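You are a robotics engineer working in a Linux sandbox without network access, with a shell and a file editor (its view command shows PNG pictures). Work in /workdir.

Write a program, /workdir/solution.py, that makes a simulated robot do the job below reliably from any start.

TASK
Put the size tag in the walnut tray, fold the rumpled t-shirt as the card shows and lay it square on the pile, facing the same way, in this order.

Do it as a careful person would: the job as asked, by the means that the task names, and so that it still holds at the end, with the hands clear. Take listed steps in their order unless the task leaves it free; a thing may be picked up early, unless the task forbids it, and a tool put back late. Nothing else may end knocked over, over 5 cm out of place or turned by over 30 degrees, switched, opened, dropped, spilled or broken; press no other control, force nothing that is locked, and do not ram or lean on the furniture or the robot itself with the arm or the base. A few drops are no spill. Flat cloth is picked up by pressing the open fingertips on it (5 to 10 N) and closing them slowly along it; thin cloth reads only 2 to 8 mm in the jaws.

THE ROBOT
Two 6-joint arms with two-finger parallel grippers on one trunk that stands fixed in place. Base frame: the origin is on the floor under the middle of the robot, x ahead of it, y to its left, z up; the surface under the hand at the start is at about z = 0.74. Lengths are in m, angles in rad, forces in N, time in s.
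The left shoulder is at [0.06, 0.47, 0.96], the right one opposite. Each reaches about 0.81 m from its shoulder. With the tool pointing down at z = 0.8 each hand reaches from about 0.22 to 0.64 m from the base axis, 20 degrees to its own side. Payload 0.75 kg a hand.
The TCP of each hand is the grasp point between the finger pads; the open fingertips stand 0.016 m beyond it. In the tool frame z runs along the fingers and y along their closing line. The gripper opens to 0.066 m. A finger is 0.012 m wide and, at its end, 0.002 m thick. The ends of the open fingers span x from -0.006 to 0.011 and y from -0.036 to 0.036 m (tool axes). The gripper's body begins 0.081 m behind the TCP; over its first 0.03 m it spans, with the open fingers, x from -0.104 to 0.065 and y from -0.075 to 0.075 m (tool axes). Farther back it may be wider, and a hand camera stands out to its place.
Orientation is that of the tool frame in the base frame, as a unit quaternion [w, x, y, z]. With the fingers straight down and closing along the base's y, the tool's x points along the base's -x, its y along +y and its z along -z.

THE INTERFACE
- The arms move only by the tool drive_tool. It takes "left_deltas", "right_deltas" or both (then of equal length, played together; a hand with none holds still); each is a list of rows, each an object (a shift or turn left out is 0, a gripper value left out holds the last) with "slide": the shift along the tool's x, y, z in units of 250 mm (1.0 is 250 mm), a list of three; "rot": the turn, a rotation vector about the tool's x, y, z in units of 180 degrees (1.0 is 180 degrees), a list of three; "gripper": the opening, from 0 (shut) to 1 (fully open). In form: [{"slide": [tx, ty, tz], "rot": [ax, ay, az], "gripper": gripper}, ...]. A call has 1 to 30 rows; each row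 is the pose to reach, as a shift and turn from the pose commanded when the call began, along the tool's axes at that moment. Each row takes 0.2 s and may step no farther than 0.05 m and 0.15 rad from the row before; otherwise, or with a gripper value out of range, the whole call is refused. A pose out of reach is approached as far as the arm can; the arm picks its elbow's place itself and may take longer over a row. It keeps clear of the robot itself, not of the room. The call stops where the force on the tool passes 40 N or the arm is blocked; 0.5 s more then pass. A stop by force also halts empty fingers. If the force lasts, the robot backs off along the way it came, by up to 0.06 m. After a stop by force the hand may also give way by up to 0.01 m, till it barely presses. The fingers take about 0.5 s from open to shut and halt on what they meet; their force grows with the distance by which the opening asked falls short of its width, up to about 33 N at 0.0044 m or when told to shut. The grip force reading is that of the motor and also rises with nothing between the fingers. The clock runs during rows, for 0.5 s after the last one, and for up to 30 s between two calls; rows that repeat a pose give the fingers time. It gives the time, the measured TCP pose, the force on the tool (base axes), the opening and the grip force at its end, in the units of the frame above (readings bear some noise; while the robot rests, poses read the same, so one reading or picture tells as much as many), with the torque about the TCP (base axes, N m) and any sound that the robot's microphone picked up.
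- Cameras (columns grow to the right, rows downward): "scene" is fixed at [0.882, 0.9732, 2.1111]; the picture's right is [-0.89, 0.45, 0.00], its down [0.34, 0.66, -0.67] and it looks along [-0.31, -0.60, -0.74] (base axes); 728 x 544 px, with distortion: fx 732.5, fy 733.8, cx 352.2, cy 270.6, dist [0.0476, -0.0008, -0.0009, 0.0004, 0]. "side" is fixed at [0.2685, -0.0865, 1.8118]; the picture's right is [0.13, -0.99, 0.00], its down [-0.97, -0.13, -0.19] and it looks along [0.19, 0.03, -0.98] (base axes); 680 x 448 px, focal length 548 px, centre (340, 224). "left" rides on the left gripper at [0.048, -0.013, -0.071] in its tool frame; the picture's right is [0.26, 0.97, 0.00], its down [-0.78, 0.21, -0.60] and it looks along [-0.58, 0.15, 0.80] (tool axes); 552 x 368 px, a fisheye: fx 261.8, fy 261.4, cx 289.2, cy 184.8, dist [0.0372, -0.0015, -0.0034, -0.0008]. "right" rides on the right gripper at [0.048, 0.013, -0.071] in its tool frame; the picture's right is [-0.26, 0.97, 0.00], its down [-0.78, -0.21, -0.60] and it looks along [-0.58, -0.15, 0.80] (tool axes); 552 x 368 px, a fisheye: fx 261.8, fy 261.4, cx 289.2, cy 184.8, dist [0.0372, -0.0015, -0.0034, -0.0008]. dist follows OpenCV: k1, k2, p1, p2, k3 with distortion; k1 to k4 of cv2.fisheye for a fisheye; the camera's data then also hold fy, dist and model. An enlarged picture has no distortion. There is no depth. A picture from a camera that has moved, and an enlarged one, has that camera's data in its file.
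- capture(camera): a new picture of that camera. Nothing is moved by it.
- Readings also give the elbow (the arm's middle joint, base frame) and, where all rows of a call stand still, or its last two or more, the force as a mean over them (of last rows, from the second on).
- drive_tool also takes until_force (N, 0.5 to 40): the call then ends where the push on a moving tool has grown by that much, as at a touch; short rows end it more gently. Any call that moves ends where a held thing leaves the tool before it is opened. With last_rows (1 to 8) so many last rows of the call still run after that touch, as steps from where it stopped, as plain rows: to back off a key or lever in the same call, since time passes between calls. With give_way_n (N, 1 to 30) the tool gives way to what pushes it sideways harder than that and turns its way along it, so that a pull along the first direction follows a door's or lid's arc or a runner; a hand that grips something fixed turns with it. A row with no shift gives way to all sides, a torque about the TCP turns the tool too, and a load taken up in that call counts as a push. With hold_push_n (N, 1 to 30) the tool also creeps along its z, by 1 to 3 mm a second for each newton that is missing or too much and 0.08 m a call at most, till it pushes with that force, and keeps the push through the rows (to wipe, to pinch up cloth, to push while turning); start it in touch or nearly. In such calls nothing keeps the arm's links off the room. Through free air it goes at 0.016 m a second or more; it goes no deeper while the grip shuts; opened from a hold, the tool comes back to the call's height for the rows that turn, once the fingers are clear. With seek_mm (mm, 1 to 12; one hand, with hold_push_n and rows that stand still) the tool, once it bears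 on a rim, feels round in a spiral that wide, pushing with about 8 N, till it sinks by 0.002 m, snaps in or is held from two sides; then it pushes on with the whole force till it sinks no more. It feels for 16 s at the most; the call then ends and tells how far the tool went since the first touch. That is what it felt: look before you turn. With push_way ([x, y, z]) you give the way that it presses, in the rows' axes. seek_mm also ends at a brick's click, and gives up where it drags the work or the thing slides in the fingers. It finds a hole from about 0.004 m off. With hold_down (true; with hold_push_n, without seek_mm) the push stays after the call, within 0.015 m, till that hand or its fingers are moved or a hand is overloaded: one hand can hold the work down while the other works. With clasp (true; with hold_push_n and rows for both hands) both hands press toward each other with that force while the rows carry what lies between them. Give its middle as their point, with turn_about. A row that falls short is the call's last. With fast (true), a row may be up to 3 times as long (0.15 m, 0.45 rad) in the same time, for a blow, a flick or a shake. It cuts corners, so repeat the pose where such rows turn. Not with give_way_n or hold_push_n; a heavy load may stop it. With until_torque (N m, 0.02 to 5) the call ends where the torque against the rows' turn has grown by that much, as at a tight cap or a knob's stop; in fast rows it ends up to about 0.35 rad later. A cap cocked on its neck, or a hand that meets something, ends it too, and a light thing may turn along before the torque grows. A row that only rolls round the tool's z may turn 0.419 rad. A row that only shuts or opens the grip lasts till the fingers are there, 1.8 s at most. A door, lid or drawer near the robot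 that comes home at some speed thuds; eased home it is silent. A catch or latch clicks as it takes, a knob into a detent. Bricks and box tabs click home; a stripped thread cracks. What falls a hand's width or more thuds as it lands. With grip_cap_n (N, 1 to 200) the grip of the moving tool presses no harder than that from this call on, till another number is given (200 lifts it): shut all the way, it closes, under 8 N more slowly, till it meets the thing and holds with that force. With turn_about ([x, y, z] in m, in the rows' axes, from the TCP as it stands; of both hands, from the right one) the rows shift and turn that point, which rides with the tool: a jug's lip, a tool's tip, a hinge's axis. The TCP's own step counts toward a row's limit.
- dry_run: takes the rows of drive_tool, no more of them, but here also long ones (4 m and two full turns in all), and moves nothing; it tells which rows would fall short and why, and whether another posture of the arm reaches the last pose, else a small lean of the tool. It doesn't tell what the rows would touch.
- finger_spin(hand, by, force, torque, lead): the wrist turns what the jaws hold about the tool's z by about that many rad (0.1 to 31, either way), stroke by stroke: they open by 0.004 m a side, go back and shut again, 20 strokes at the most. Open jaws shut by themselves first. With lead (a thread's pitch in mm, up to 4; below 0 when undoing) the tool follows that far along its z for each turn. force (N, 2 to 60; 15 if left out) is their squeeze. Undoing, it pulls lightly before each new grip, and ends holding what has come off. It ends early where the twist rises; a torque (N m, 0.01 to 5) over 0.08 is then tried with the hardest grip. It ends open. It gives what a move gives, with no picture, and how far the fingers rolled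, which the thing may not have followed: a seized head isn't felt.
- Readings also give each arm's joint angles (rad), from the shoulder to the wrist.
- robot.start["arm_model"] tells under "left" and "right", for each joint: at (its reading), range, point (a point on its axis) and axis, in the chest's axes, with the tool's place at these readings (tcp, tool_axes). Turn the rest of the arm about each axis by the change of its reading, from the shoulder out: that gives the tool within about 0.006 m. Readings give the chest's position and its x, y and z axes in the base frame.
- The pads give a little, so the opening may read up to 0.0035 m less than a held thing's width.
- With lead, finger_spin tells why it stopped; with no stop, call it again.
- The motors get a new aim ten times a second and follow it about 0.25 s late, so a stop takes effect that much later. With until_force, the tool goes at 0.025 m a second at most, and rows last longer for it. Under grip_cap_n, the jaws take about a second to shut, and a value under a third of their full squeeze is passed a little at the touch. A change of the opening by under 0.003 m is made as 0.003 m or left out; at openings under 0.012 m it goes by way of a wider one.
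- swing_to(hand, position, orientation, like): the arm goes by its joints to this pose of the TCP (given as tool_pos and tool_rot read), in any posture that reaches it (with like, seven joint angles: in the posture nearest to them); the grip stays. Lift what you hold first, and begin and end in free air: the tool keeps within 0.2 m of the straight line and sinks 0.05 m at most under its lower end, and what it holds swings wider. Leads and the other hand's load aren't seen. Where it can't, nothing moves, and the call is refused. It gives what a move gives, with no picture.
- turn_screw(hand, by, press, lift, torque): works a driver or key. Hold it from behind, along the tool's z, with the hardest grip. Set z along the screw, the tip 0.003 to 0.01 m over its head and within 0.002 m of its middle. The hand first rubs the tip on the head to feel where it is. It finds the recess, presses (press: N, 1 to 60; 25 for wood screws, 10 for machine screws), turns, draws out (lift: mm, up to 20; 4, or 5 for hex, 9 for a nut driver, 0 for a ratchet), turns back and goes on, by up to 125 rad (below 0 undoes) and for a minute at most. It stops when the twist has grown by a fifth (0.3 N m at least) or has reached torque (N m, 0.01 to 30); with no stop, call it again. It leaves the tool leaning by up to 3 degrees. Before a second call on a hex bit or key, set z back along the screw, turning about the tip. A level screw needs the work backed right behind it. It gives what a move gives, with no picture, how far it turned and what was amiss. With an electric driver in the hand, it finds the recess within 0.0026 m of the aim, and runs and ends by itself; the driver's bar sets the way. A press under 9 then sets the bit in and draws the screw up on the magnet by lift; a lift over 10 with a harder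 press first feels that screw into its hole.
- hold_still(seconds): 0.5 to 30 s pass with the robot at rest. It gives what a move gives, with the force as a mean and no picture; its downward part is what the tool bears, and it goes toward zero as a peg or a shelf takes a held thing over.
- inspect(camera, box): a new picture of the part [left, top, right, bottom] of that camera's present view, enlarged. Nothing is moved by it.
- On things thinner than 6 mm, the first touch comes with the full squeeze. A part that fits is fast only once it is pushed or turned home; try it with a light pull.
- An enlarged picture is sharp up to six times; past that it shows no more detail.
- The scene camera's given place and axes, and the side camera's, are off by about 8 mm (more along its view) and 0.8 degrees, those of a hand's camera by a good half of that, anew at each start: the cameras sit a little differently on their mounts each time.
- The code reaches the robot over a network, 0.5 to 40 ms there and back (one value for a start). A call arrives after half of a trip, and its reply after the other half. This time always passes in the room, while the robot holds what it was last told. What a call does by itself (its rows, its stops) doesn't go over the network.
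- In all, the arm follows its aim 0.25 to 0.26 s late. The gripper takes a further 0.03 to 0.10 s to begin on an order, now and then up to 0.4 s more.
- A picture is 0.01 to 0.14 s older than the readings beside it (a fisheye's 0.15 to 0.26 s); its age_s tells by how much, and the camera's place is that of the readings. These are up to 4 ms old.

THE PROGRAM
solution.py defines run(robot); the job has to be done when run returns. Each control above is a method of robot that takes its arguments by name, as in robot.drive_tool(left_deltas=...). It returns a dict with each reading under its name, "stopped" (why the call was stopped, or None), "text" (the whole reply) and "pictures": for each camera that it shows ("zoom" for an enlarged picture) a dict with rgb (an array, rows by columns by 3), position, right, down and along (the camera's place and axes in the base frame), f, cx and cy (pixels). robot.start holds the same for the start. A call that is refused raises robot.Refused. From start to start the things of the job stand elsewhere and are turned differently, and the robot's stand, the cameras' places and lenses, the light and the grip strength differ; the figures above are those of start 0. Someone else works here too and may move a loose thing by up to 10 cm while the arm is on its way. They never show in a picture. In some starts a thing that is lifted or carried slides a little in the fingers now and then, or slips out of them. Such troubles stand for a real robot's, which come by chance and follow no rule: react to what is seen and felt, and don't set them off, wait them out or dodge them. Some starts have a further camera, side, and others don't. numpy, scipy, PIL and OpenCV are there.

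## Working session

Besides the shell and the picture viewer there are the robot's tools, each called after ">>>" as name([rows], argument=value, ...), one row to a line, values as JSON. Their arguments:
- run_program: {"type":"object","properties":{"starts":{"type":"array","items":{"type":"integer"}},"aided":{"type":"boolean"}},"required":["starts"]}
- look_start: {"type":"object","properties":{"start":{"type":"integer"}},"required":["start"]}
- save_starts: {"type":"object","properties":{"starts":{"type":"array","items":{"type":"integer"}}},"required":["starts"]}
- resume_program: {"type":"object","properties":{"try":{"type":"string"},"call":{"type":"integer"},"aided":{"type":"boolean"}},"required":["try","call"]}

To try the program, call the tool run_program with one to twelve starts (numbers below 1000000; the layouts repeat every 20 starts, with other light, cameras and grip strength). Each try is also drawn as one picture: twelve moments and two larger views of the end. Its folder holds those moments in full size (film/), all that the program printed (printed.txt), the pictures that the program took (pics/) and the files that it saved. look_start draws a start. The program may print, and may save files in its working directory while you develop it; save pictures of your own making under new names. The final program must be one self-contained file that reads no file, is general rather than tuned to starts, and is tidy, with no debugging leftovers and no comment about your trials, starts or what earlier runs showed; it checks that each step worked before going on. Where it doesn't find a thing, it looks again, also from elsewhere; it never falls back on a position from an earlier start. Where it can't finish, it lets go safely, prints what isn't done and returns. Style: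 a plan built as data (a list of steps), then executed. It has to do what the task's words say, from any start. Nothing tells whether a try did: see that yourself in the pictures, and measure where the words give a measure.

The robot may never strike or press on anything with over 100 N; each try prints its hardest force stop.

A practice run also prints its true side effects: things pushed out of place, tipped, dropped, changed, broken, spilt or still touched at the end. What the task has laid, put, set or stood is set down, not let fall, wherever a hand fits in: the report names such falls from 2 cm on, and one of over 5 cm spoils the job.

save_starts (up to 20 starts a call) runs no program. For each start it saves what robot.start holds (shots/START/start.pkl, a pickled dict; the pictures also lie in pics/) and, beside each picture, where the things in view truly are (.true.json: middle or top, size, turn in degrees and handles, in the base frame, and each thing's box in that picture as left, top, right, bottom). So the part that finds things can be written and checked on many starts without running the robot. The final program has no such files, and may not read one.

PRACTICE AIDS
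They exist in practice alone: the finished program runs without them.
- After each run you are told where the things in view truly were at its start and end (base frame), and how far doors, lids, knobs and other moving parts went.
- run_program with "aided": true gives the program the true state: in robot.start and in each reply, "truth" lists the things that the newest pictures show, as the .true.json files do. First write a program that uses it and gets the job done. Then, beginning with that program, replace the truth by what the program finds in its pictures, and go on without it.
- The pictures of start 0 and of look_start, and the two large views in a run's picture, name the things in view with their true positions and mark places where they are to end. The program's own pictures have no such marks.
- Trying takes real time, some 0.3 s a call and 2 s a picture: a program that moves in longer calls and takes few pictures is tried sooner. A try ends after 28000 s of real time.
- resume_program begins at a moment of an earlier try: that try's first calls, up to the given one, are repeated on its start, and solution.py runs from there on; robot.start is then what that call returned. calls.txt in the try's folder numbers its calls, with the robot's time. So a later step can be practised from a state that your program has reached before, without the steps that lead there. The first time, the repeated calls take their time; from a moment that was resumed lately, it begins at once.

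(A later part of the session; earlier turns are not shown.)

View /workdir/runs/018_start11/film.png

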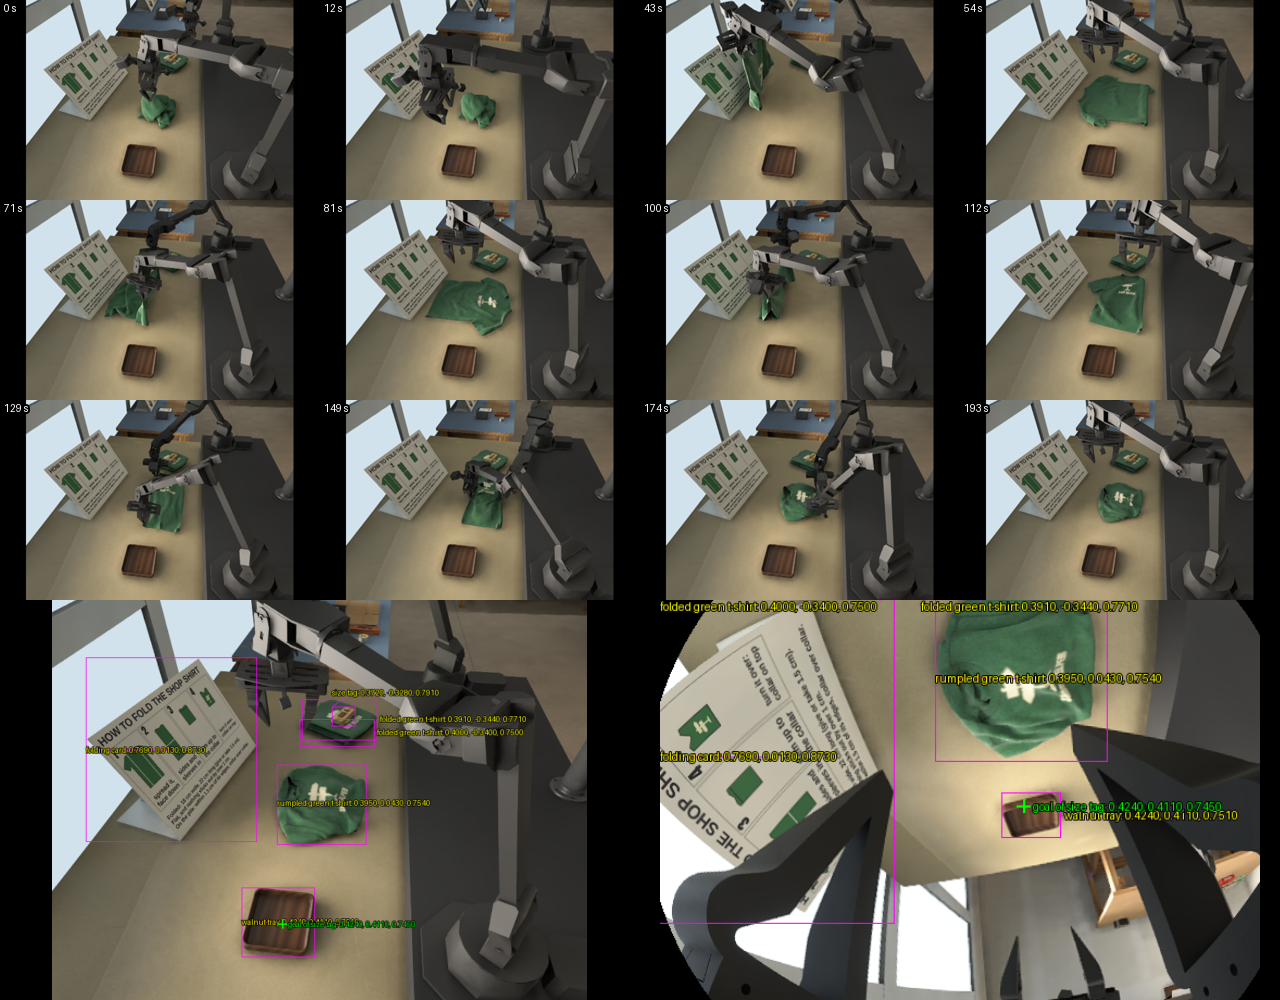

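```bash
cd /workdir; ls; ls dev dev/parts; wc -l dev/parts/*.py dev/*.py solution.py; cat dev/parts/10_geometry.py dev/parts/20_views.py
```

```text
dev
pics
runs
shots
solution.py
start0
v
dev:
__pycache__
ba.py
ba2.py
body.pkl
build.py
cam.py
core.py
devkit.py
exp015.py
lib.py
looks.py
mock.py
parts
show.py
t_body.py
t_body2.py
t_cal.py
t_cal2.py
t_cal3.py
t_field.py
t_find.py
t_heap.py
t_look.py
t_map.py
t_plan.py
tops.py

dev/parts:
10_geometry.py
20_views.py
30_map.py
35_find.py
40_body.py
50_cloth.py
   149 dev/parts/10_geometry.py
   100 dev/parts/20_views.py
    88 dev/parts/30_map.py
   102 dev/parts/35_find.py
   141 dev/parts/40_body.py
   117 dev/parts/50_cloth.py
    87 dev/ba.py
    51 dev/ba2.py
     3 dev/build.py
    45 dev/cam.py
   695 dev/core.py
   182 dev/devkit.py
    10 dev/exp015.py
   248 dev/lib.py
    19 dev/looks.py
    56 dev/mock.py
     8 dev/show.py
    16 dev/t_body.py
    15 dev/t_body2.py
    31 dev/t_cal.py
    23 dev/t_cal2.py
    32 dev/t_cal3.py
    11 dev/t_field.py
    17 dev/t_find.py
    11 dev/t_heap.py
    24 dev/t_look.py
    24 dev/t_map.py
    15 dev/t_plan.py
     7 dev/tops.py
    59 solution.py
  2386 total
"""Puts the size tag in the tray, folds the t-shirt as the card shows and lays it on the pile.

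The arms first calibrate themselves from their hand cameras. Every later step looks at the table
from above, acts on what it sees and checks the result.
"""
from itertools import combinations

import cv2
import numpy as np
from scipy import ndimage
from scipy.optimize import least_squares, minimize
from scipy.spatial.transform import Rotation

HANDS = ("left", "right")
SIGN = {"left": 1, "right": -1}
TABLE = 0.74
TAG_SIZE = (0.09, 0.04, 0.018)
UP = np.array([0.0, 0.0, 1.0])


class Failed(Exception):
    """A step can't be finished."""


# ---------------------------------------------------------------- geometry


def vec(*values):
    return np.array(values, float)


def unit(v):
    return np.asarray(v, float) / (np.linalg.norm(v, axis=-1, keepdims=True) + 1e-12)


def at(xy, z):
    return vec(xy[0], xy[1], z)


def heading(v):
    return float(np.arctan2(v[1], v[0]))


def way(angle):
    return vec(np.cos(angle), np.sin(angle))


def wrap(angle, period=2 * np.pi):
    return (angle + period / 2) % period - period / 2


def turn(rotvec):
    """The rotation matrix of a rotation vector, or one for each row."""
    rotvec = np.asarray(rotvec, float)
    return cv2.Rodrigues(rotvec)[0] if rotvec.ndim == 1 else Rotation.from_rotvec(rotvec).as_matrix()


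def rotvec_of(rot):
    return Rotation.from_matrix(rot).as_rotvec()


def from_quaternion(q):
    return Rotation.from_quat(np.roll(q, -1)).as_matrix()


def pose_at(xy, z, yaw, lean=(0.0, 0.0)):
    """A tool pose as six numbers: place, the heading of the hand's front, and the fingers' lean from straight down."""
    return vec(xy[0], xy[1], z, yaw, lean[0], lean[1])


def frame_of(pose):
    lean = turn(pose[..., [5, 4, 3]] * [1, -1, 0])
    return pose[..., :3], lean @ turn(pose[..., 3:4] * UP) @ np.diag([-1.0, 1.0, -1.0])


def pose_of(pos, rot):
    lean = unit(rot[:2, 2]) * np.arccos(np.clip(-rot[2, 2], -1, 1))
    return pose_at(pos, pos[2], heading(-turn([-lean[1], lean[0], 0]) @ rot[:, 0]), lean)


def shifted(pose, by):
    return pose + np.r_[by, np.zeros(6 - len(by))]


def raised(pose, z):
    return np.r_[pose[:2], z, pose[3:]]


def hand_balls(poses, grip):
    """Balls that cover a hand but for its fingertips: their middles at each pose, and their radii."""
    half = 0.033 * grip
    balls = [(0, k * (half + 0.006), -0.035, 0.018) for k in (1, -1)]
    balls += [(0, k * max(half + 0.017, 0.03), -0.082, 0.026) for k in (1, -1)]
    balls += [(0, 0, -0.08, 0.033), (0, 0, -0.125, 0.04), (0, 0, -0.2, 0.042), (0.048, 0, -0.078, 0.02), (-0.083, 0, -0.107, 0.032)]
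    pos, rot = frame_of(poses)
    return pos[..., None, :] + np.array(balls)[:, :3] @ np.swapaxes(rot, -1, -2), np.array(balls)[:, 3]


def hands_gap(left, right, grip):
    (a, radii), (b, _) = hand_balls(left, grip), hand_balls(right, grip)
    return (np.linalg.norm(a[..., :, None, :] - b[..., None, :, :], axis=-1) - radii - radii[:, None]).min((-1, -2))


class Arm:
    """One arm's kinematics, with the errors of its joint readings and of its camera's mount."""

    UPPER, FORE, HAND = 0.30594, 0.3, 0.2

    def __init__(self, hand):
        self.shoulder = vec(0.06, 0.47 * SIGN[hand], 0.96)
        self.errors = np.zeros(12)

    def bearing(self, pos):
        return heading(pos[:2] - self.shoulder[:2])

    def forward(self, q):
        waist = turn(UP * q[0])
        upper = waist @ turn([0, q[1], 0])
        fore = upper @ turn([0, q[2], 0])
        rot = fore @ turn(UP * q[3]) @ turn([0, q[4], 0]) @ turn(UP * q[5])
        return self.shoulder + self.UPPER * upper[:, 2] + self.FORE * fore[:, 2] + self.HAND * rot[:, 2], rot

    def inverse(self, pos, rot):
        x, y, z = (pos - self.HAND * rot[..., 2] - self.shoulder).T
        span = np.minimum(np.sqrt(x * x + y * y + z * z), self.UPPER + self.FORE - 1e-6)
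        inner = np.arccos((span**2 + self.UPPER**2 - self.FORE**2) / (2 * span * self.UPPER))
        bend = np.arccos((span**2 - self.UPPER**2 - self.FORE**2) / (2 * self.UPPER * self.FORE))
        waist, upper = np.arctan2(y, x), np.arctan2(np.hypot(x, y), z) - inner
        m = (turn(np.multiply.outer(-upper - bend, (0, 1, 0))) @ turn(np.multiply.outer(-waist, UP)) @ rot).T
        pitch = np.arccos(np.clip(m[2, 2], -1, 1))
        return np.array([waist, upper, bend, np.arctan2(m[2, 1], m[2, 0]), pitch, np.arctan2(m[1, 2], -m[0, 2])]).T

    def true_pose(self, pos, rot):
        return pose_of(*self.forward(self.inverse(pos, rot) + self.errors[:6]))

    def frame_to_ask(self, pose):
        return self.forward(self.inverse(*frame_of(pose)) - self.errors[:6])

    def reaches(self, poses):
        q = (self.inverse(*frame_of(poses)) - self.errors[:6]).T
        return (q[1] < 1.375) & (q[2] > 0.34) & (abs(q[3]) < 2.0) & (0.25 < q[4]) & (q[4] < 2.12) & (abs(q[5]) < 2.9)

    def camera(self, view, errors=None):
        """The true place and axes (as rows) of the hand camera that took a view."""
        errors = self.errors if errors is None else errors
        pos, rot = self.forward(view.joints + errors[:6])
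        return pos + rot @ (view.mount_place + errors[9:]), view.mount_axes @ (rot @ turn(errors[6:9])).T


# ---------------------------------------------------------------- pictures


class View:
    """A picture from a hand's fisheye camera, with the arm's posture at that moment."""

    def __init__(self, hand, arm, picture, pos, rot):
        self.hand, self.arm, self.rgb = hand, arm, picture["rgb"]
        self.focal = vec(picture["f"], picture.get("fy", picture["f"]))
        self.centre = vec(picture["cx"], picture["cy"])
        self.lens = np.r_[np.asarray(picture["dist"], float)[3::-1], 1.0]
        self.joints = arm.inverse(pos, rot)
        self.mount_place = rot.T @ (np.asarray(picture["position"]) - pos)
        self.mount_axes = unit(np.array([picture["right"], picture["down"], picture["along"]])) @ rot

    def rays(self, pixels):
        """Directions in the camera's own axes."""
        spread = (np.reshape(pixels, (-1, 2)) - self.centre) / self.focal
        angle = bent = np.linalg.norm(spread, axis=1)
        for _ in range(8):
            angle = bent / np.polyval(self.lens, angle**2)
        return np.c_[unit(spread) * np.sin(angle)[:, None], np.cos(angle)]

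    def pixels(self, points):
        place, axes = self.arm.camera(self)
        local = (points - place) @ axes.T
        angle = np.minimum(np.arctan2(np.linalg.norm(local[..., :2], axis=-1), local[..., 2]), 1.5)
        return unit(local[..., :2]) * (angle * np.polyval(self.lens, angle**2))[..., None] * self.focal + self.centre


def clear_field(views):
    """The part of a hand camera's picture that is free: bounded by the edges that stay put as the hand moves."""
    slopes = []
    for view in views:
        light = np.log(cv2.GaussianBlur(view.rgb.astype(np.float32), (0, 0), 1.2) + 8)
        slopes.append(np.sqrt(sum((slope**2).sum(2) for slope in np.gradient(light, axis=(0, 1)))))
    labels, _ = ndimage.label(np.percentile(slopes, 30, axis=0) > 0.035)
    outlines = (labels > 0) & (np.bincount(labels.ravel())[labels] > 250)
    room = ndimage.distance_transform_edt(~outlines)
    labels, _ = ndimage.label(room > 14)
    widest = labels == np.argmax(np.bincount(labels.ravel())[1:]) + 1
    return ndimage.distance_transform_edt(~widest) < 11


def matched_rays(views, fields):
    """Pairs of sight lines to the same spot: the two views' numbers and the two rays."""
    sift, found = cv2.SIFT_create(1200, contrastThreshold=0.015), []
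    for view in views:
        grey = (255 * (cv2.cvtColor(view.rgb, cv2.COLOR_RGB2GRAY) / 255.0) ** 0.6).astype(np.uint8)
        spots, looks = sift.detectAndCompute(grey, fields[view.hand].astype(np.uint8))
        found.append((view.rays([s.pt for s in spots]), unit(np.sqrt(looks))) if len(spots) > 2 else None)
    pairs = []
    for a, b in combinations([i for i, f in enumerate(found) if f], 2):
        if np.linalg.norm(views[a].arm.camera(views[a])[0] - views[b].arm.camera(views[b])[0]) < 0.04:
            continue
        gaps = np.sqrt(np.maximum(2 - 2 * found[a][1] @ found[b][1].T, 0))
        best, two = gaps.argmin(1), np.partition(gaps, 1, axis=1)
        good = (two[:, 0] < 0.78 * two[:, 1]) & (gaps.argmin(0)[best] == np.arange(len(best)))
        pairs.append(np.c_[np.tile([a, b], (good.sum(), 1)), found[a][0][good], found[b][0][best[good]]])
    pairs = np.vstack(pairs)
    return pairs[:, 0].astype(int), pairs[:, 1].astype(int), pairs[:, 2:5], pairs[:, 5:]


def calibrate(views, fields):
    """Sets the arms' errors so that matched sight lines meet; gives the spots where they do."""
    a, b, ray_a, ray_b = matched_rays(views, fields)
    spread = np.repeat([0.02, 0.008, 0.008, 0.05, 0.02, 0.04, 0.008, 0.0035], [1, 1, 1, 1, 1, 1, 3, 3])
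    arm = Arm("left")
    usual = arm.inverse(*frame_of(pose_at((0.45, 0.2), TABLE, -0.6)))  # here the readings' height can be trusted

    def lines(x):
        errors = dict(zip(HANDS, x.reshape(2, 12) * spread))
        places, axes = map(np.array, zip(*(v.arm.camera(v, errors[v.hand]) for v in views)))
        return places[a], np.einsum("ni,nij->nj", ray_a, axes[a]), places[b], np.einsum("ni,nij->nj", ray_b, axes[b])

    def miss(x):
        from_a, along_a, from_b, along_b = lines(x)
        base = unit(from_b - from_a)
        across_a, across_b = np.cross(base, along_a), np.cross(base, along_b)
        return (across_a * along_b).sum(1) / np.sqrt((across_a**2 + across_b**2).sum(1) + 1e-4)

    def residuals(x, scale):
        m = miss(x) / scale
        heights = [arm.forward(usual + e[:6])[0][2] - TABLE for e in x.reshape(2, 12) * spread]
        return np.r_[0.5 * np.sign(m) * np.sqrt(np.log1p(m * m)), x, np.divide(heights, 0.0003)]

    x = np.zeros(24)
    for gate, scale in ((0.12, 0.02), (0.04, 0.006), (0.012, 0.002)):
        keep = np.abs(miss(x)) < gate
        a, b, ray_a, ray_b = a[keep], b[keep], ray_a[keep], ray_b[keep]
        x = least_squares(residuals, x, args=(scale,), max_nfev=15, ftol=1e-4).x
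    for view in views:
        view.arm.errors = x.reshape(2, 12)[HANDS.index(view.hand)] * spread
    from_a, along_a, from_b, along_b = lines(x)
    normal = np.cross(along_a, along_b)
    depth = (np.cross(from_b - from_a, along_b) * normal).sum(1) / ((normal**2).sum(1) + 1e-9)
    good = (np.abs(miss(x)) < 0.003) & (np.linalg.norm(normal, axis=1) > 0.2) & (depth > 0.05)
    return (from_a + depth[:, None] * along_a)[good]
```

```bash
cd /workdir; cat dev/parts/30_map.py dev/parts/35_find.py
```

```text
# ---------------------------------------------------------------- the table from above


class Eye:
    """What is known of one hand camera: its free field, and the table's colour in its pictures."""

    def __init__(self, views):
        self.field = clear_field(views)
        patch = Grid((0.32, 0.6), (-0.6, 0.6), 0.01)
        samples = []
        for view in views:
            colour, seen = patch.sample(view, self.tints(view), TABLE, self.field)
            colour = colour[seen > 0.6]
            samples.append(colour[colour[:, 2] > np.percentile(colour[:, 2], 40)] if len(colour) else colour)
        self.table = np.median(np.vstack(samples), axis=0)

    @staticmethod
    def tints(view):
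        """Per pixel, as logarithms: green over red, blue over green, and brightness."""
        red, green, blue = np.moveaxis(np.log(cv2.GaussianBlur(view.rgb.astype(np.float32), (0, 0), 0.7) + 8), 2, 0)
        return np.dstack([green - red, blue - green, (red + green + blue) / 3])


class Grid:
    """Square cells over a part of the table; rows run along x, columns along y."""

    def __init__(self, xs, ys, cell=0.002):
        self.cell, self.origin = cell, vec(xs[0], ys[0])
        self.xy = np.dstack(np.meshgrid(np.arange(*xs, cell), np.arange(*ys, cell), indexing="ij"))

    @classmethod
    def around(cls, xy, radius, cell=0.002):
        return cls((xy[0] - radius, xy[0] + radius), (xy[1] - radius, xy[1] + radius), cell)

    def sample(self, view, image, z, field):
        """An image laid on the plane at height z, and how steeply each cell is seen (0: not at all)."""
        points = np.dstack([self.xy, np.full(self.xy.shape[:2], z)])
        u, v = np.moveaxis(view.pixels(points).astype(np.float32), 2, 0)
        inside = cv2.remap(field.astype(np.float32), u, v, cv2.INTER_LINEAR) > 0.99
        return cv2.remap(image, u, v, cv2.INTER_LINEAR), inside * unit(view.arm.camera(view)[0] - points)[..., 2]

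    def read(self, layer, points):
        index = np.moveaxis((np.asarray(points) - self.origin) / self.cell, -1, 0)
        return ndimage.map_coordinates(layer.astype(np.float32), index.reshape(2, -1), order=1, mode="nearest").reshape(index.shape[1:])

    def opened(self, mask, radius):
        size = 2 * int(round(radius / self.cell)) + 1
        disc = cv2.getStructuringElement(cv2.MORPH_ELLIPSE, (size, size))
        return cv2.morphologyEx(mask.astype(np.uint8), cv2.MORPH_OPEN, disc) > 0

    def distance(self, mask):
        """Signed distance to a mask's outline, positive outside."""
        outside, inside = ndimage.distance_transform_edt(~mask), ndimage.distance_transform_edt(mask)
        return np.where(mask, 0.5 - inside, outside - 0.5) * self.cell

    def blobs(self, mask, least=0.0):
        """The mask's connected parts of at least that area, largest first, their holes filled."""
        labels, count = ndimage.label(mask)
        areas = np.bincount(labels.ravel(), minlength=count + 1)[1:] * self.cell**2
        return [ndimage.binary_fill_holes(labels == i + 1) for i in np.argsort(-areas) if areas[i] >= least]

    def outline(self, mask):
        contours, _ = cv2.findContours(mask.astype(np.uint8), cv2.RETR_EXTERNAL, cv2.CHAIN_APPROX_NONE)
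        return max(contours, key=len)[:, 0, ::-1] * self.cell + self.origin

    def area(self, mask):
        return mask.sum() * self.cell**2


class Chart:
    """Several views laid on one plane. Colours are given against the table's."""

    def __init__(self, grid, views, eyes, z):
        self.grid, layers, steep = grid, [], []
        for view in views:
            eye = eyes[view.hand]
            layer, seen = grid.sample(view, eye.tints(view), z, eye.field)
            layers.append(layer - eye.table)
            steep.append(np.where(seen > 0.5, seen, 0))
        layers, steep = np.array(layers), np.array(steep)
        weights = steep**12
        self.seen = steep.max(0) > 0
        self.green, self.blue, self.light = np.moveaxis((layers * weights[..., None]).sum(0) / (weights.sum(0)[..., None] + 1e-12), 2, 0)
        self.least_green = np.where(steep > 0, layers[..., 0], np.inf).min(0)
        self.cloth = self.seen & (self.green > 0.24)
        self.footprint = self.seen & (self.least_green > 0.18)


# ---------------------------------------------------------------- finding things


class Box:
    """A rectangle on the table: its middle, the heading of its length, and its length and width."""

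    def __init__(self, middle, angle, size):
        self.middle, self.angle, self.size = np.asarray(middle, float), float(angle), np.asarray(size, float)

    @classmethod
    def about(cls, points):
        middle, size, degrees = cv2.minAreaRect(np.float32(points))
        angle = np.radians(degrees) + (np.pi / 2 if size[0] < size[1] else 0)
        return cls(middle, wrap(angle, np.pi), sorted(size, reverse=True))

    @property
    def axes(self):
        return np.array([way(self.angle), way(self.angle + np.pi / 2)])

    def local(self, points):
        return (np.asarray(points) - self.middle) @ self.axes.T

    def world(self, along, across):
        return self.middle + np.stack(np.broadcast_arrays(along, across), -1) @ self.axes

    def distance(self, points):
        """Signed distance to the outline, positive outside."""
        beyond = np.abs(self.local(points)) - self.size / 2
        return np.linalg.norm(np.maximum(beyond, 0), axis=-1) + np.minimum(beyond.max(-1), 0)

    def fitted(self, outline, give=0.003):
        """This box drawn onto an outline, heedless of rounded corners and bits that stick out."""
        start = np.r_[self.middle, self.angle, self.size]
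        x = least_squares(lambda x: Box(x[:2], x[2], x[3:]).distance(outline), start, loss="cauchy", f_scale=give).x
        return Box(x[:2], x[2], x[3:])


def commonest(values, width):
    values = np.asarray(values)
    near = np.abs(values[:, None] - values) < width
    return float(np.median(values[near[near.sum(1).argmax()]]))


def find_tray(chart):
    """The dark reddish square."""
    grid = chart.grid
    wood = chart.seen & (chart.green < -0.09) & (chart.light < -0.35)
    for blob in grid.blobs(grid.opened(ndimage.binary_fill_holes(wood), 0.012), 0.006):
        box = Box.about(grid.outline(blob))
        if 0.1 < box.size[1] and box.size[0] < 0.17 and grid.area(blob) > 0.75 * box.size.prod():
            return box.fitted(grid.outline(blob))
    return None


def find_pile(chart):
    """The green rectangle with a light print on it, its heading towards the collar."""
    grid = chart.grid
    found = []
    for blob in grid.blobs(grid.opened(chart.cloth, 0.002), 0.02):
        outline = grid.outline(blob)
        box = Box.about(outline).fitted(outline)
        found.append((grid.area(blob & ~chart.cloth) - 0.1 * np.abs(box.distance(outline)).mean(), box, outline))
    if not found:
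        return None
    _, box, outline = max(found, key=lambda f: f[0])
    along, across = box.local(outline).T
    ends = [(along * end > 0.35 * box.size[0]) & (np.abs(across) < 0.42 * box.size[1]) for end in (1, -1)]
    waviness = [np.std(along[end] - np.polyval(np.polyfit(across[end], along[end], 1), across[end])) for end in ends]
    return box if waviness[0] >= waviness[1] else Box(box.middle, wrap(box.angle + np.pi), box.size)


def find_tag(chart, within):
    """The light wooden oblong with dark lettering, somewhere in a mask."""
    grid = chart.grid
    wood = np.clip((-chart.blue - chart.green) / 0.08, -1, 1) * (chart.green < 0.1) - (chart.green >= 0.1)
    score = np.where(chart.seen, wood, 0).astype(np.float32)
    reach = int(0.07 / grid.cell)
    offsets = np.dstack(np.mgrid[-reach : reach + 1, -reach : reach + 1]) * grid.cell
    best = (-np.inf, None)
    for angle in np.arange(0, np.pi, np.pi / 60):
        distance = Box((0, 0), angle, TAG_SIZE[:2]).distance(offsets)
        inside, ring = distance < 0, (distance > 0.002) & (distance < 0.012)
        match = cv2.filter2D(score, -1, np.float32(inside / inside.sum() - ring / ring.sum()), borderType=cv2.BORDER_REPLICATE)
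        match = np.where(within, match, -np.inf)
        index = np.unravel_index(match.argmax(), match.shape)
        if match[index] > best[0]:
            best = (match[index], Box(grid.xy[index], wrap(angle, np.pi), TAG_SIZE[:2]))
    return best


def find_tips(grid, mask, arm=0.035):
    """The sharp corners of a mask's outline: place, the heading into the cloth, and their angle."""
    outline = ndimage.gaussian_filter1d(grid.outline(mask), 1.0, axis=0, mode="wrap")
    steps = int(arm / grid.cell / 1.1)
    before, after = unit(np.roll(outline, steps, 0) - outline), unit(np.roll(outline, -steps, 0) - outline)
    inward = unit(before + after)
    angle = np.arccos(np.clip((before * after).sum(1), -1, 1))
    angle[grid.read(mask, outline + 0.01 * inward) < 0.5] = np.pi
    sharpest = (angle == ndimage.minimum_filter1d(angle, 2 * steps + 1, mode="wrap")) & (angle < 2.2)
    return [(outline[i], heading(inward[i]), angle[i]) for i in np.nonzero(sharpest)[0]]
```

```bash
cd /workdir; cat dev/parts/40_body.py dev/parts/50_cloth.py
```

```text
# ---------------------------------------------------------------- moving


class Body:
    """Moves both hands through true poses, clear of each other and of the room, and takes their pictures."""

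    LEANS = np.mgrid[-22:23, -22:23].reshape(2, -1).T * 0.06
    LEANS = np.pad(LEANS[np.argsort(np.linalg.norm(LEANS, axis=1))], ((0, 0), (4, 0)))

    def __init__(self, robot):
        self.robot, self.state = robot, robot.start
        self.arms = {hand: Arm(hand) for hand in HANDS}
        self.asked = {hand: self.reading(hand) for hand in HANDS}
        self.grips = {hand: 1.0 for hand in HANDS}
        self.unsure = set()
        self.room = {"stand": (Box((-0.2, 0), 0, (0.77, 2)), 0.835), "table": (Box((0, 0), 0, (4, 4)), TABLE)}

    def reading(self, hand):
        return np.array(self.state[hand + "_tool_pos"], float), from_quaternion(self.state[hand + "_tool_rot"])

    def pose(self, hand):
        return self.arms[hand].true_pose(*self.reading(hand))

    def aim(self, hand):
        return self.arms[hand].true_pose(*self.asked[hand])

    def opening(self, hand):
        return self.state[hand + "_opening"]

    def view(self, hand):
        return View(hand, self.arms[hand], self.robot.capture(camera=hand)["pictures"][hand], *self.reading(hand))

    def clear(self, poses, grip):
        middles, radii = hand_balls(poses, grip)
        gaps = [np.hypot(np.maximum(box.distance(middles[..., :2]), 0), np.maximum(middles[..., 2] - top, 0)) for box, top in self.room.values()]
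        return (np.min(gaps, axis=0) > radii + 0.003).all(-1)

    def fits(self, hand, poses, grip):
        return self.arms[hand].reaches(poses) & self.clear(poses, grip)

    def eased(self, hand, pose, grip):
        """The pose with the least further lean that brings it within reach and clear of the room, or None."""
        for leans in np.split(self.LEANS, [1, 120, 600]):
            good = self.fits(hand, pose + leans, grip)
            if good.any():
                return pose + leans[good.argmax()]
        return None

    def move(self, ways, grip=None, step=0.045, rest=0):
        """Takes each hand through its poses, all in step. False if the robot stopped on the way."""
        width = max(self.grips[hand] for hand in ways) if grip is None else grip
        rows, last = [], {hand: self.aim(hand) for hand in ways}
        for goals in zip(*ways.values()):
            goals = dict(zip(ways, goals))
            rows += [self._settled(wanted, width) for wanted in self._between(last, goals, step)]
            last = goals
        return self._drive(rows + rows[-1:] * rest, grip)

    def nudge(self, poses, step=0.007):
        """A short, slow move straight to these poses, for working in touch."""
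        return self._drive(self._between({hand: self.aim(hand) for hand in poses}, poses, step), None)

    def set_grip(self, hands, grip):
        return self._drive([{hand: self.aim(hand) for hand in hands}], grip)

    def _settled(self, wanted, grip):
        """The wanted poses, leaning as far as reach, the room and the other hand make it needful."""
        poses = {hand: wanted[hand] if hand in wanted else self.aim(hand) for hand in HANDS}
        across = np.r_[np.zeros(4), unit(poses["right"][:2] - poses["left"][:2])]
        for lean in np.arange(0, 0.9, 0.06):
            poses.update({hand: self.eased(hand, pose + SIGN[hand] * lean * across, grip) for hand, pose in wanted.items()})
            if any(pose is None for pose in poses.values()):
                break
            if hands_gap(poses["left"], poses["right"], grip) > 0.008:
                return {hand: poses[hand] for hand in wanted}
        raise Failed("no room or reach for " + " and ".join(f"the {h} hand at {np.round(p[:3], 2)}" for h, p in wanted.items()))

    @staticmethod
    def _between(start, end, step):
        spans = {hand: end[hand] - start[hand] for hand in end}
        count = max(max(np.linalg.norm(s[:3]) / step, np.linalg.norm(s[3:]) / 0.13) for s in spans.values())
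        count = max(1, int(np.ceil(count)))
        return [{hand: start[hand] + i / count * span for hand, span in spans.items()} for i in range(1, count + 1)]

    def _drive(self, rows, grip):
        """Sends rows of true poses, split where a step would be too long for the robot."""
        path = [{hand: self.asked[hand] for hand in rows[0]}]
        for row in rows:
            start, end = path[-1], {hand: self.arms[hand].frame_to_ask(pose) for hand, pose in row.items()}
            hops = {hand: (end[hand][0] - pos, rotvec_of(rot.T @ end[hand][1])) for hand, (pos, rot) in start.items()}
            count = 1 + int(max(max(np.linalg.norm(d) / 0.0495, np.linalg.norm(r) / 0.149) for d, r in hops.values()))
            for part in np.arange(1, count + 1) / count:
                path.append({h: (start[h][0] + part * d, start[h][1] @ turn(part * r)) for h, (d, r) in hops.items()})
        return all(self._call(path[i : i + 30], grip) for i in range(1, len(path), 30))

    def _call(self, path, grip):
        calls = {}
        for hand in path[0]:
            pos, rot = self.asked[hand]
            frames = [row[hand] for row in path]
            deltas = [{"slide": (rot.T @ (p - pos) / 0.25).tolist(), "rot": (rotvec_of(rot.T @ r) / np.pi).tolist()} for p, r in frames]
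            calls[hand + "_deltas"] = deltas if grip is None else [dict(delta, gripper=float(grip)) for delta in deltas]
            self.grips[hand] = self.grips[hand] if grip is None else grip
        self.state = self.robot.drive_tool(**calls)
        astray = any(np.linalg.norm(self.reading(hand)[0] - pos) > 0.035 for hand, (pos, _) in path[-1].items())
        if self.state["stopped"] or astray:
            self.asked.update({hand: self.reading(hand) for hand in path[-1]})
            self.unsure.update(path[-1])
            return False
        self.asked.update(path[-1])
        return True

    def realign(self):
        """After a stop, makes the robot's commanded pose the one that is reckoned with here."""
        while self.unsure:
            hand = self.unsure.pop()
            pos, rot = self.asked[hand]
            quaternion = np.roll(Rotation.from_matrix(rot).as_quat(), 1)
            like = list(self.state[hand + "_joint angles"])
            self.state = self.robot.swing_to(hand=hand, position=pos.tolist(), orientation=quaternion.tolist(), like=like)


def mirrored(hand, x, y, z, yaw, lean, middle=0.0):
    """A pose given for the left hand, or its mirror image about y = middle for the right one."""
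    s = SIGN[hand]
    return pose_at((x, middle + s * y), z, s * yaw, lean * way(s * yaw))


SURVEY = [
    (0.28, 0.14, 1.03, -0.4, -0.15),
    (0.40, 0.15, 1.08, -0.9, 0.0),
    (0.52, 0.14, 1.02, -0.5, 0.45),
    (0.40, 0.17, 0.95, -1.2, 0.1),
    (0.46, 0.30, 1.03, -0.9, 0.0),
    (0.44, 0.44, 1.08, 0.0, -0.05),
    (0.33, 0.36, 0.96, 0.3, 0.0),
    (0.26, 0.44, 1.08, -0.1, -0.25),
    (0.30, 0.28, 1.10, -0.7, -0.35),
]


# ---------------------------------------------------------------- handling cloth


def level_poses(body, hand, xy, z, ridge, grip, turning=0.0):
    """Poses with both fingertips on a surface about xy, and how far each is from upright and from closing across ridge."""
    bearing = body.arms[hand].bearing(xy)
    yaw, lean = (a.ravel() for a in np.meshgrid(bearing + np.arange(-2.4, 2.41, 0.1), np.arange(-0.72, 0.9, 0.04)))
    ahead = np.c_[np.cos(yaw), np.sin(yaw)]
    height = z + 0.016 * np.cos(lean) + 0.006 * np.abs(np.sin(lean))
    poses = np.c_[xy - 0.016 * np.sin(lean)[:, None] * ahead, height, yaw, lean[:, None] * ahead]
    good = body.fits(hand, poses, grip) & body.arms[hand].reaches(shifted(poses, -0.012 * UP))
    cost = np.abs(wrap(yaw - ridge, np.pi)) + 0.5 * np.abs(lean) + 0.05 * np.abs(yaw - bearing)
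    cost += np.maximum(np.abs(yaw + turning - bearing) - 2.2, 0)
    return poses[good], cost[good]


def pinch_poses(body, spots, z, grip, turning=0.0):
    """The best poses for pinching at each hand's spot (place, heading of the ridge to be raised), or None."""
    options = {hand: level_poses(body, hand, xy, z, ridge, grip, turning) for hand, (xy, ridge) in spots.items()}
    if any(len(cost) == 0 for _, cost in options.values()):
        return None
    if len(spots) == 1:
        return {hand: poses[cost.argmin()] for hand, (poses, cost) in options.items()}
    (left, left_cost), (right, right_cost) = options["left"], options["right"]
    order = np.argsort(left_cost[:, None] ** 2 + right_cost**2, axis=None)[:60000]
    for chunk in np.array_split(order, 1 + len(order) // 1500):
        i, j = np.divmod(chunk, len(right))
        good = hands_gap(left[i], right[j], grip) > 0.016
        if good.any():
            return {"left": left[i[good.argmax()]], "right": right[j[good.argmax()]]}
    return None


def press_down(body, poses, grip, firm=0.0028):
    """Lowers the open fingertips from just above their poses until each hand bears on the surface."""
    body.move({h: [shifted(p, 0.04 * UP), shifted(p, 0.024 * UP), shifted(p, 0.008 * UP)] for h, p in poses.items()}, grip)
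    goals = {h: shifted(p, body.aim(h)[:3] - body.pose(h)[:3] - 0.002 * UP) for h, p in poses.items()}
    for _ in range(4):
        before = {h: body.pose(h)[2] - body.aim(h)[2] for h in goals}
        if not body.nudge(goals):
            return
        lag = {h: body.pose(h)[2] - body.aim(h)[2] - before[h] for h in goals}
        TRACE("press", {h: (body.pose(h)[:3] - poses[h][:3], round(float(lag[h]), 4), body.state[h + "_force"]) for h in goals})
        goals = {h: shifted(body.aim(h), -0.004 * UP) for h in goals if lag[h] < firm}
        if not goals:
            return


def pinch(body, spots, z=TABLE, grip=0.5, over=0.86, turning=0.0):
    """Pinches the cloth at each hand's spot; a hand that comes up empty tries again, wider. True if all then hold."""
    poses = pinch_poses(body, spots, z, grip, turning)
    if poses is None:
        raise Failed("the cloth lies out of reach")
    TRACE("poses", poses)
    body.move({h: [raised(p, over)] for h, p in poses.items()}, grip)
    for wider in (0.0, 0.15, 0.3):
        press_down(body, poses, min(grip + wider, 1.0), 0.0028 + 0.015 * wider)
        for _ in range(3):
            if body.set_grip(list(poses), 0.0) and all(body.opening(h) < 0.02 for h in poses):
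                break
        TRACE("pinch", body.state["clock"], {h: (body.opening(h), body.pose(h)[:3] - poses[h][:3]) for h in poses})
        poses = {h: p for h, p in poses.items() if not holding(body, [h])}
        if not poses:
            return True
        body.nudge({h: shifted(body.aim(h), 0.03 * UP) for h in poses}, 0.02)
    return False


def lay(body, end, angle, length, z=TABLE, stretch=0.003, span=None, drag=0.03, tilt=0.45, limit=0.66, low=0.02):
    """Lifts the edge that both hands hold till the cloth hangs free, and lays it out from end along angle."""
    start = {h: body.aim(h) for h in HANDS}
    line = body.pose("left")[:2] - body.pose("right")[:2]
    turning = wrap(angle + np.pi / 2 - heading(line))
    half = np.linalg.norm(line) / 2
    span = half + stretch if span is None else span
    ahead, across = way(angle), way(angle + np.pi / 2)
    course = [(0.95 * length + drag, length + 0.045), (0.86 * length + drag, length - 0.015), (0.66 * length + 0.7 * drag, 0.62 * length + 0.01)]
    course += [(0.29 * length, 0.19 * length + 0.012), (0.146 * length, low + 0.017), (0, low)]
    course = [(min(out, (limit - end[0]) / ahead[0]), up) for out, up in course]
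    first = (start["left"][:2] + start["right"][:2]) / 2
    top = (first + end + course[0][0] * ahead) / 2
    ways = {}
    for hand, pose in start.items():
        side = SIGN[hand]
        bearing = body.arms[hand].bearing(end + side * span * across)
        yaw = bearing + np.clip(pose[3] + turning - bearing, -2.3, 2.3)
        apart = -side * np.clip((0.13 - span) * 6, 0, 0.4)
        ways[hand] = [raised(pose, z + 0.07)]
        for part, rise in ((0.25, 0.55), (0.6, 0.85), (1.0, 1.0)):
            outward = way(heading(line) + part * turning)
            xy = first + part * (top - first) + side * (half + part * (span - half)) * outward
            ways[hand].append(pose_at(xy, z + rise * (length + 0.06), pose[3] + part * (yaw - pose[3]), (1 - part) * pose[4:] + part * apart * outward))
        for out, up in course:
            lean = apart * across + tilt * ahead * max(0.4, 1 - out / length)
            ways[hand].append(pose_at(end + out * ahead + side * span * across, z + up, yaw, lean))
    done = body.move(ways)
    TRACE("laid", done, [body.opening(h) for h in HANDS], {h: body.pose(h) - ways[h][-1] for h in HANDS})
    return done


def holding(body, hands):
    return all(body.opening(h) > 0.0007 for h in hands)


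def let_go(body, hands, grip=0.45):
    body.set_grip(hands, grip)
    ways = {}
    for hand in hands:
        back = shifted(body.aim(hand), -0.03 * frame_of(body.aim(hand))[1][:, 2])
        ways[hand] = [back, shifted(back, 0.08 * UP)]
    body.move(ways)


def TRACE(*a):
    pass
```

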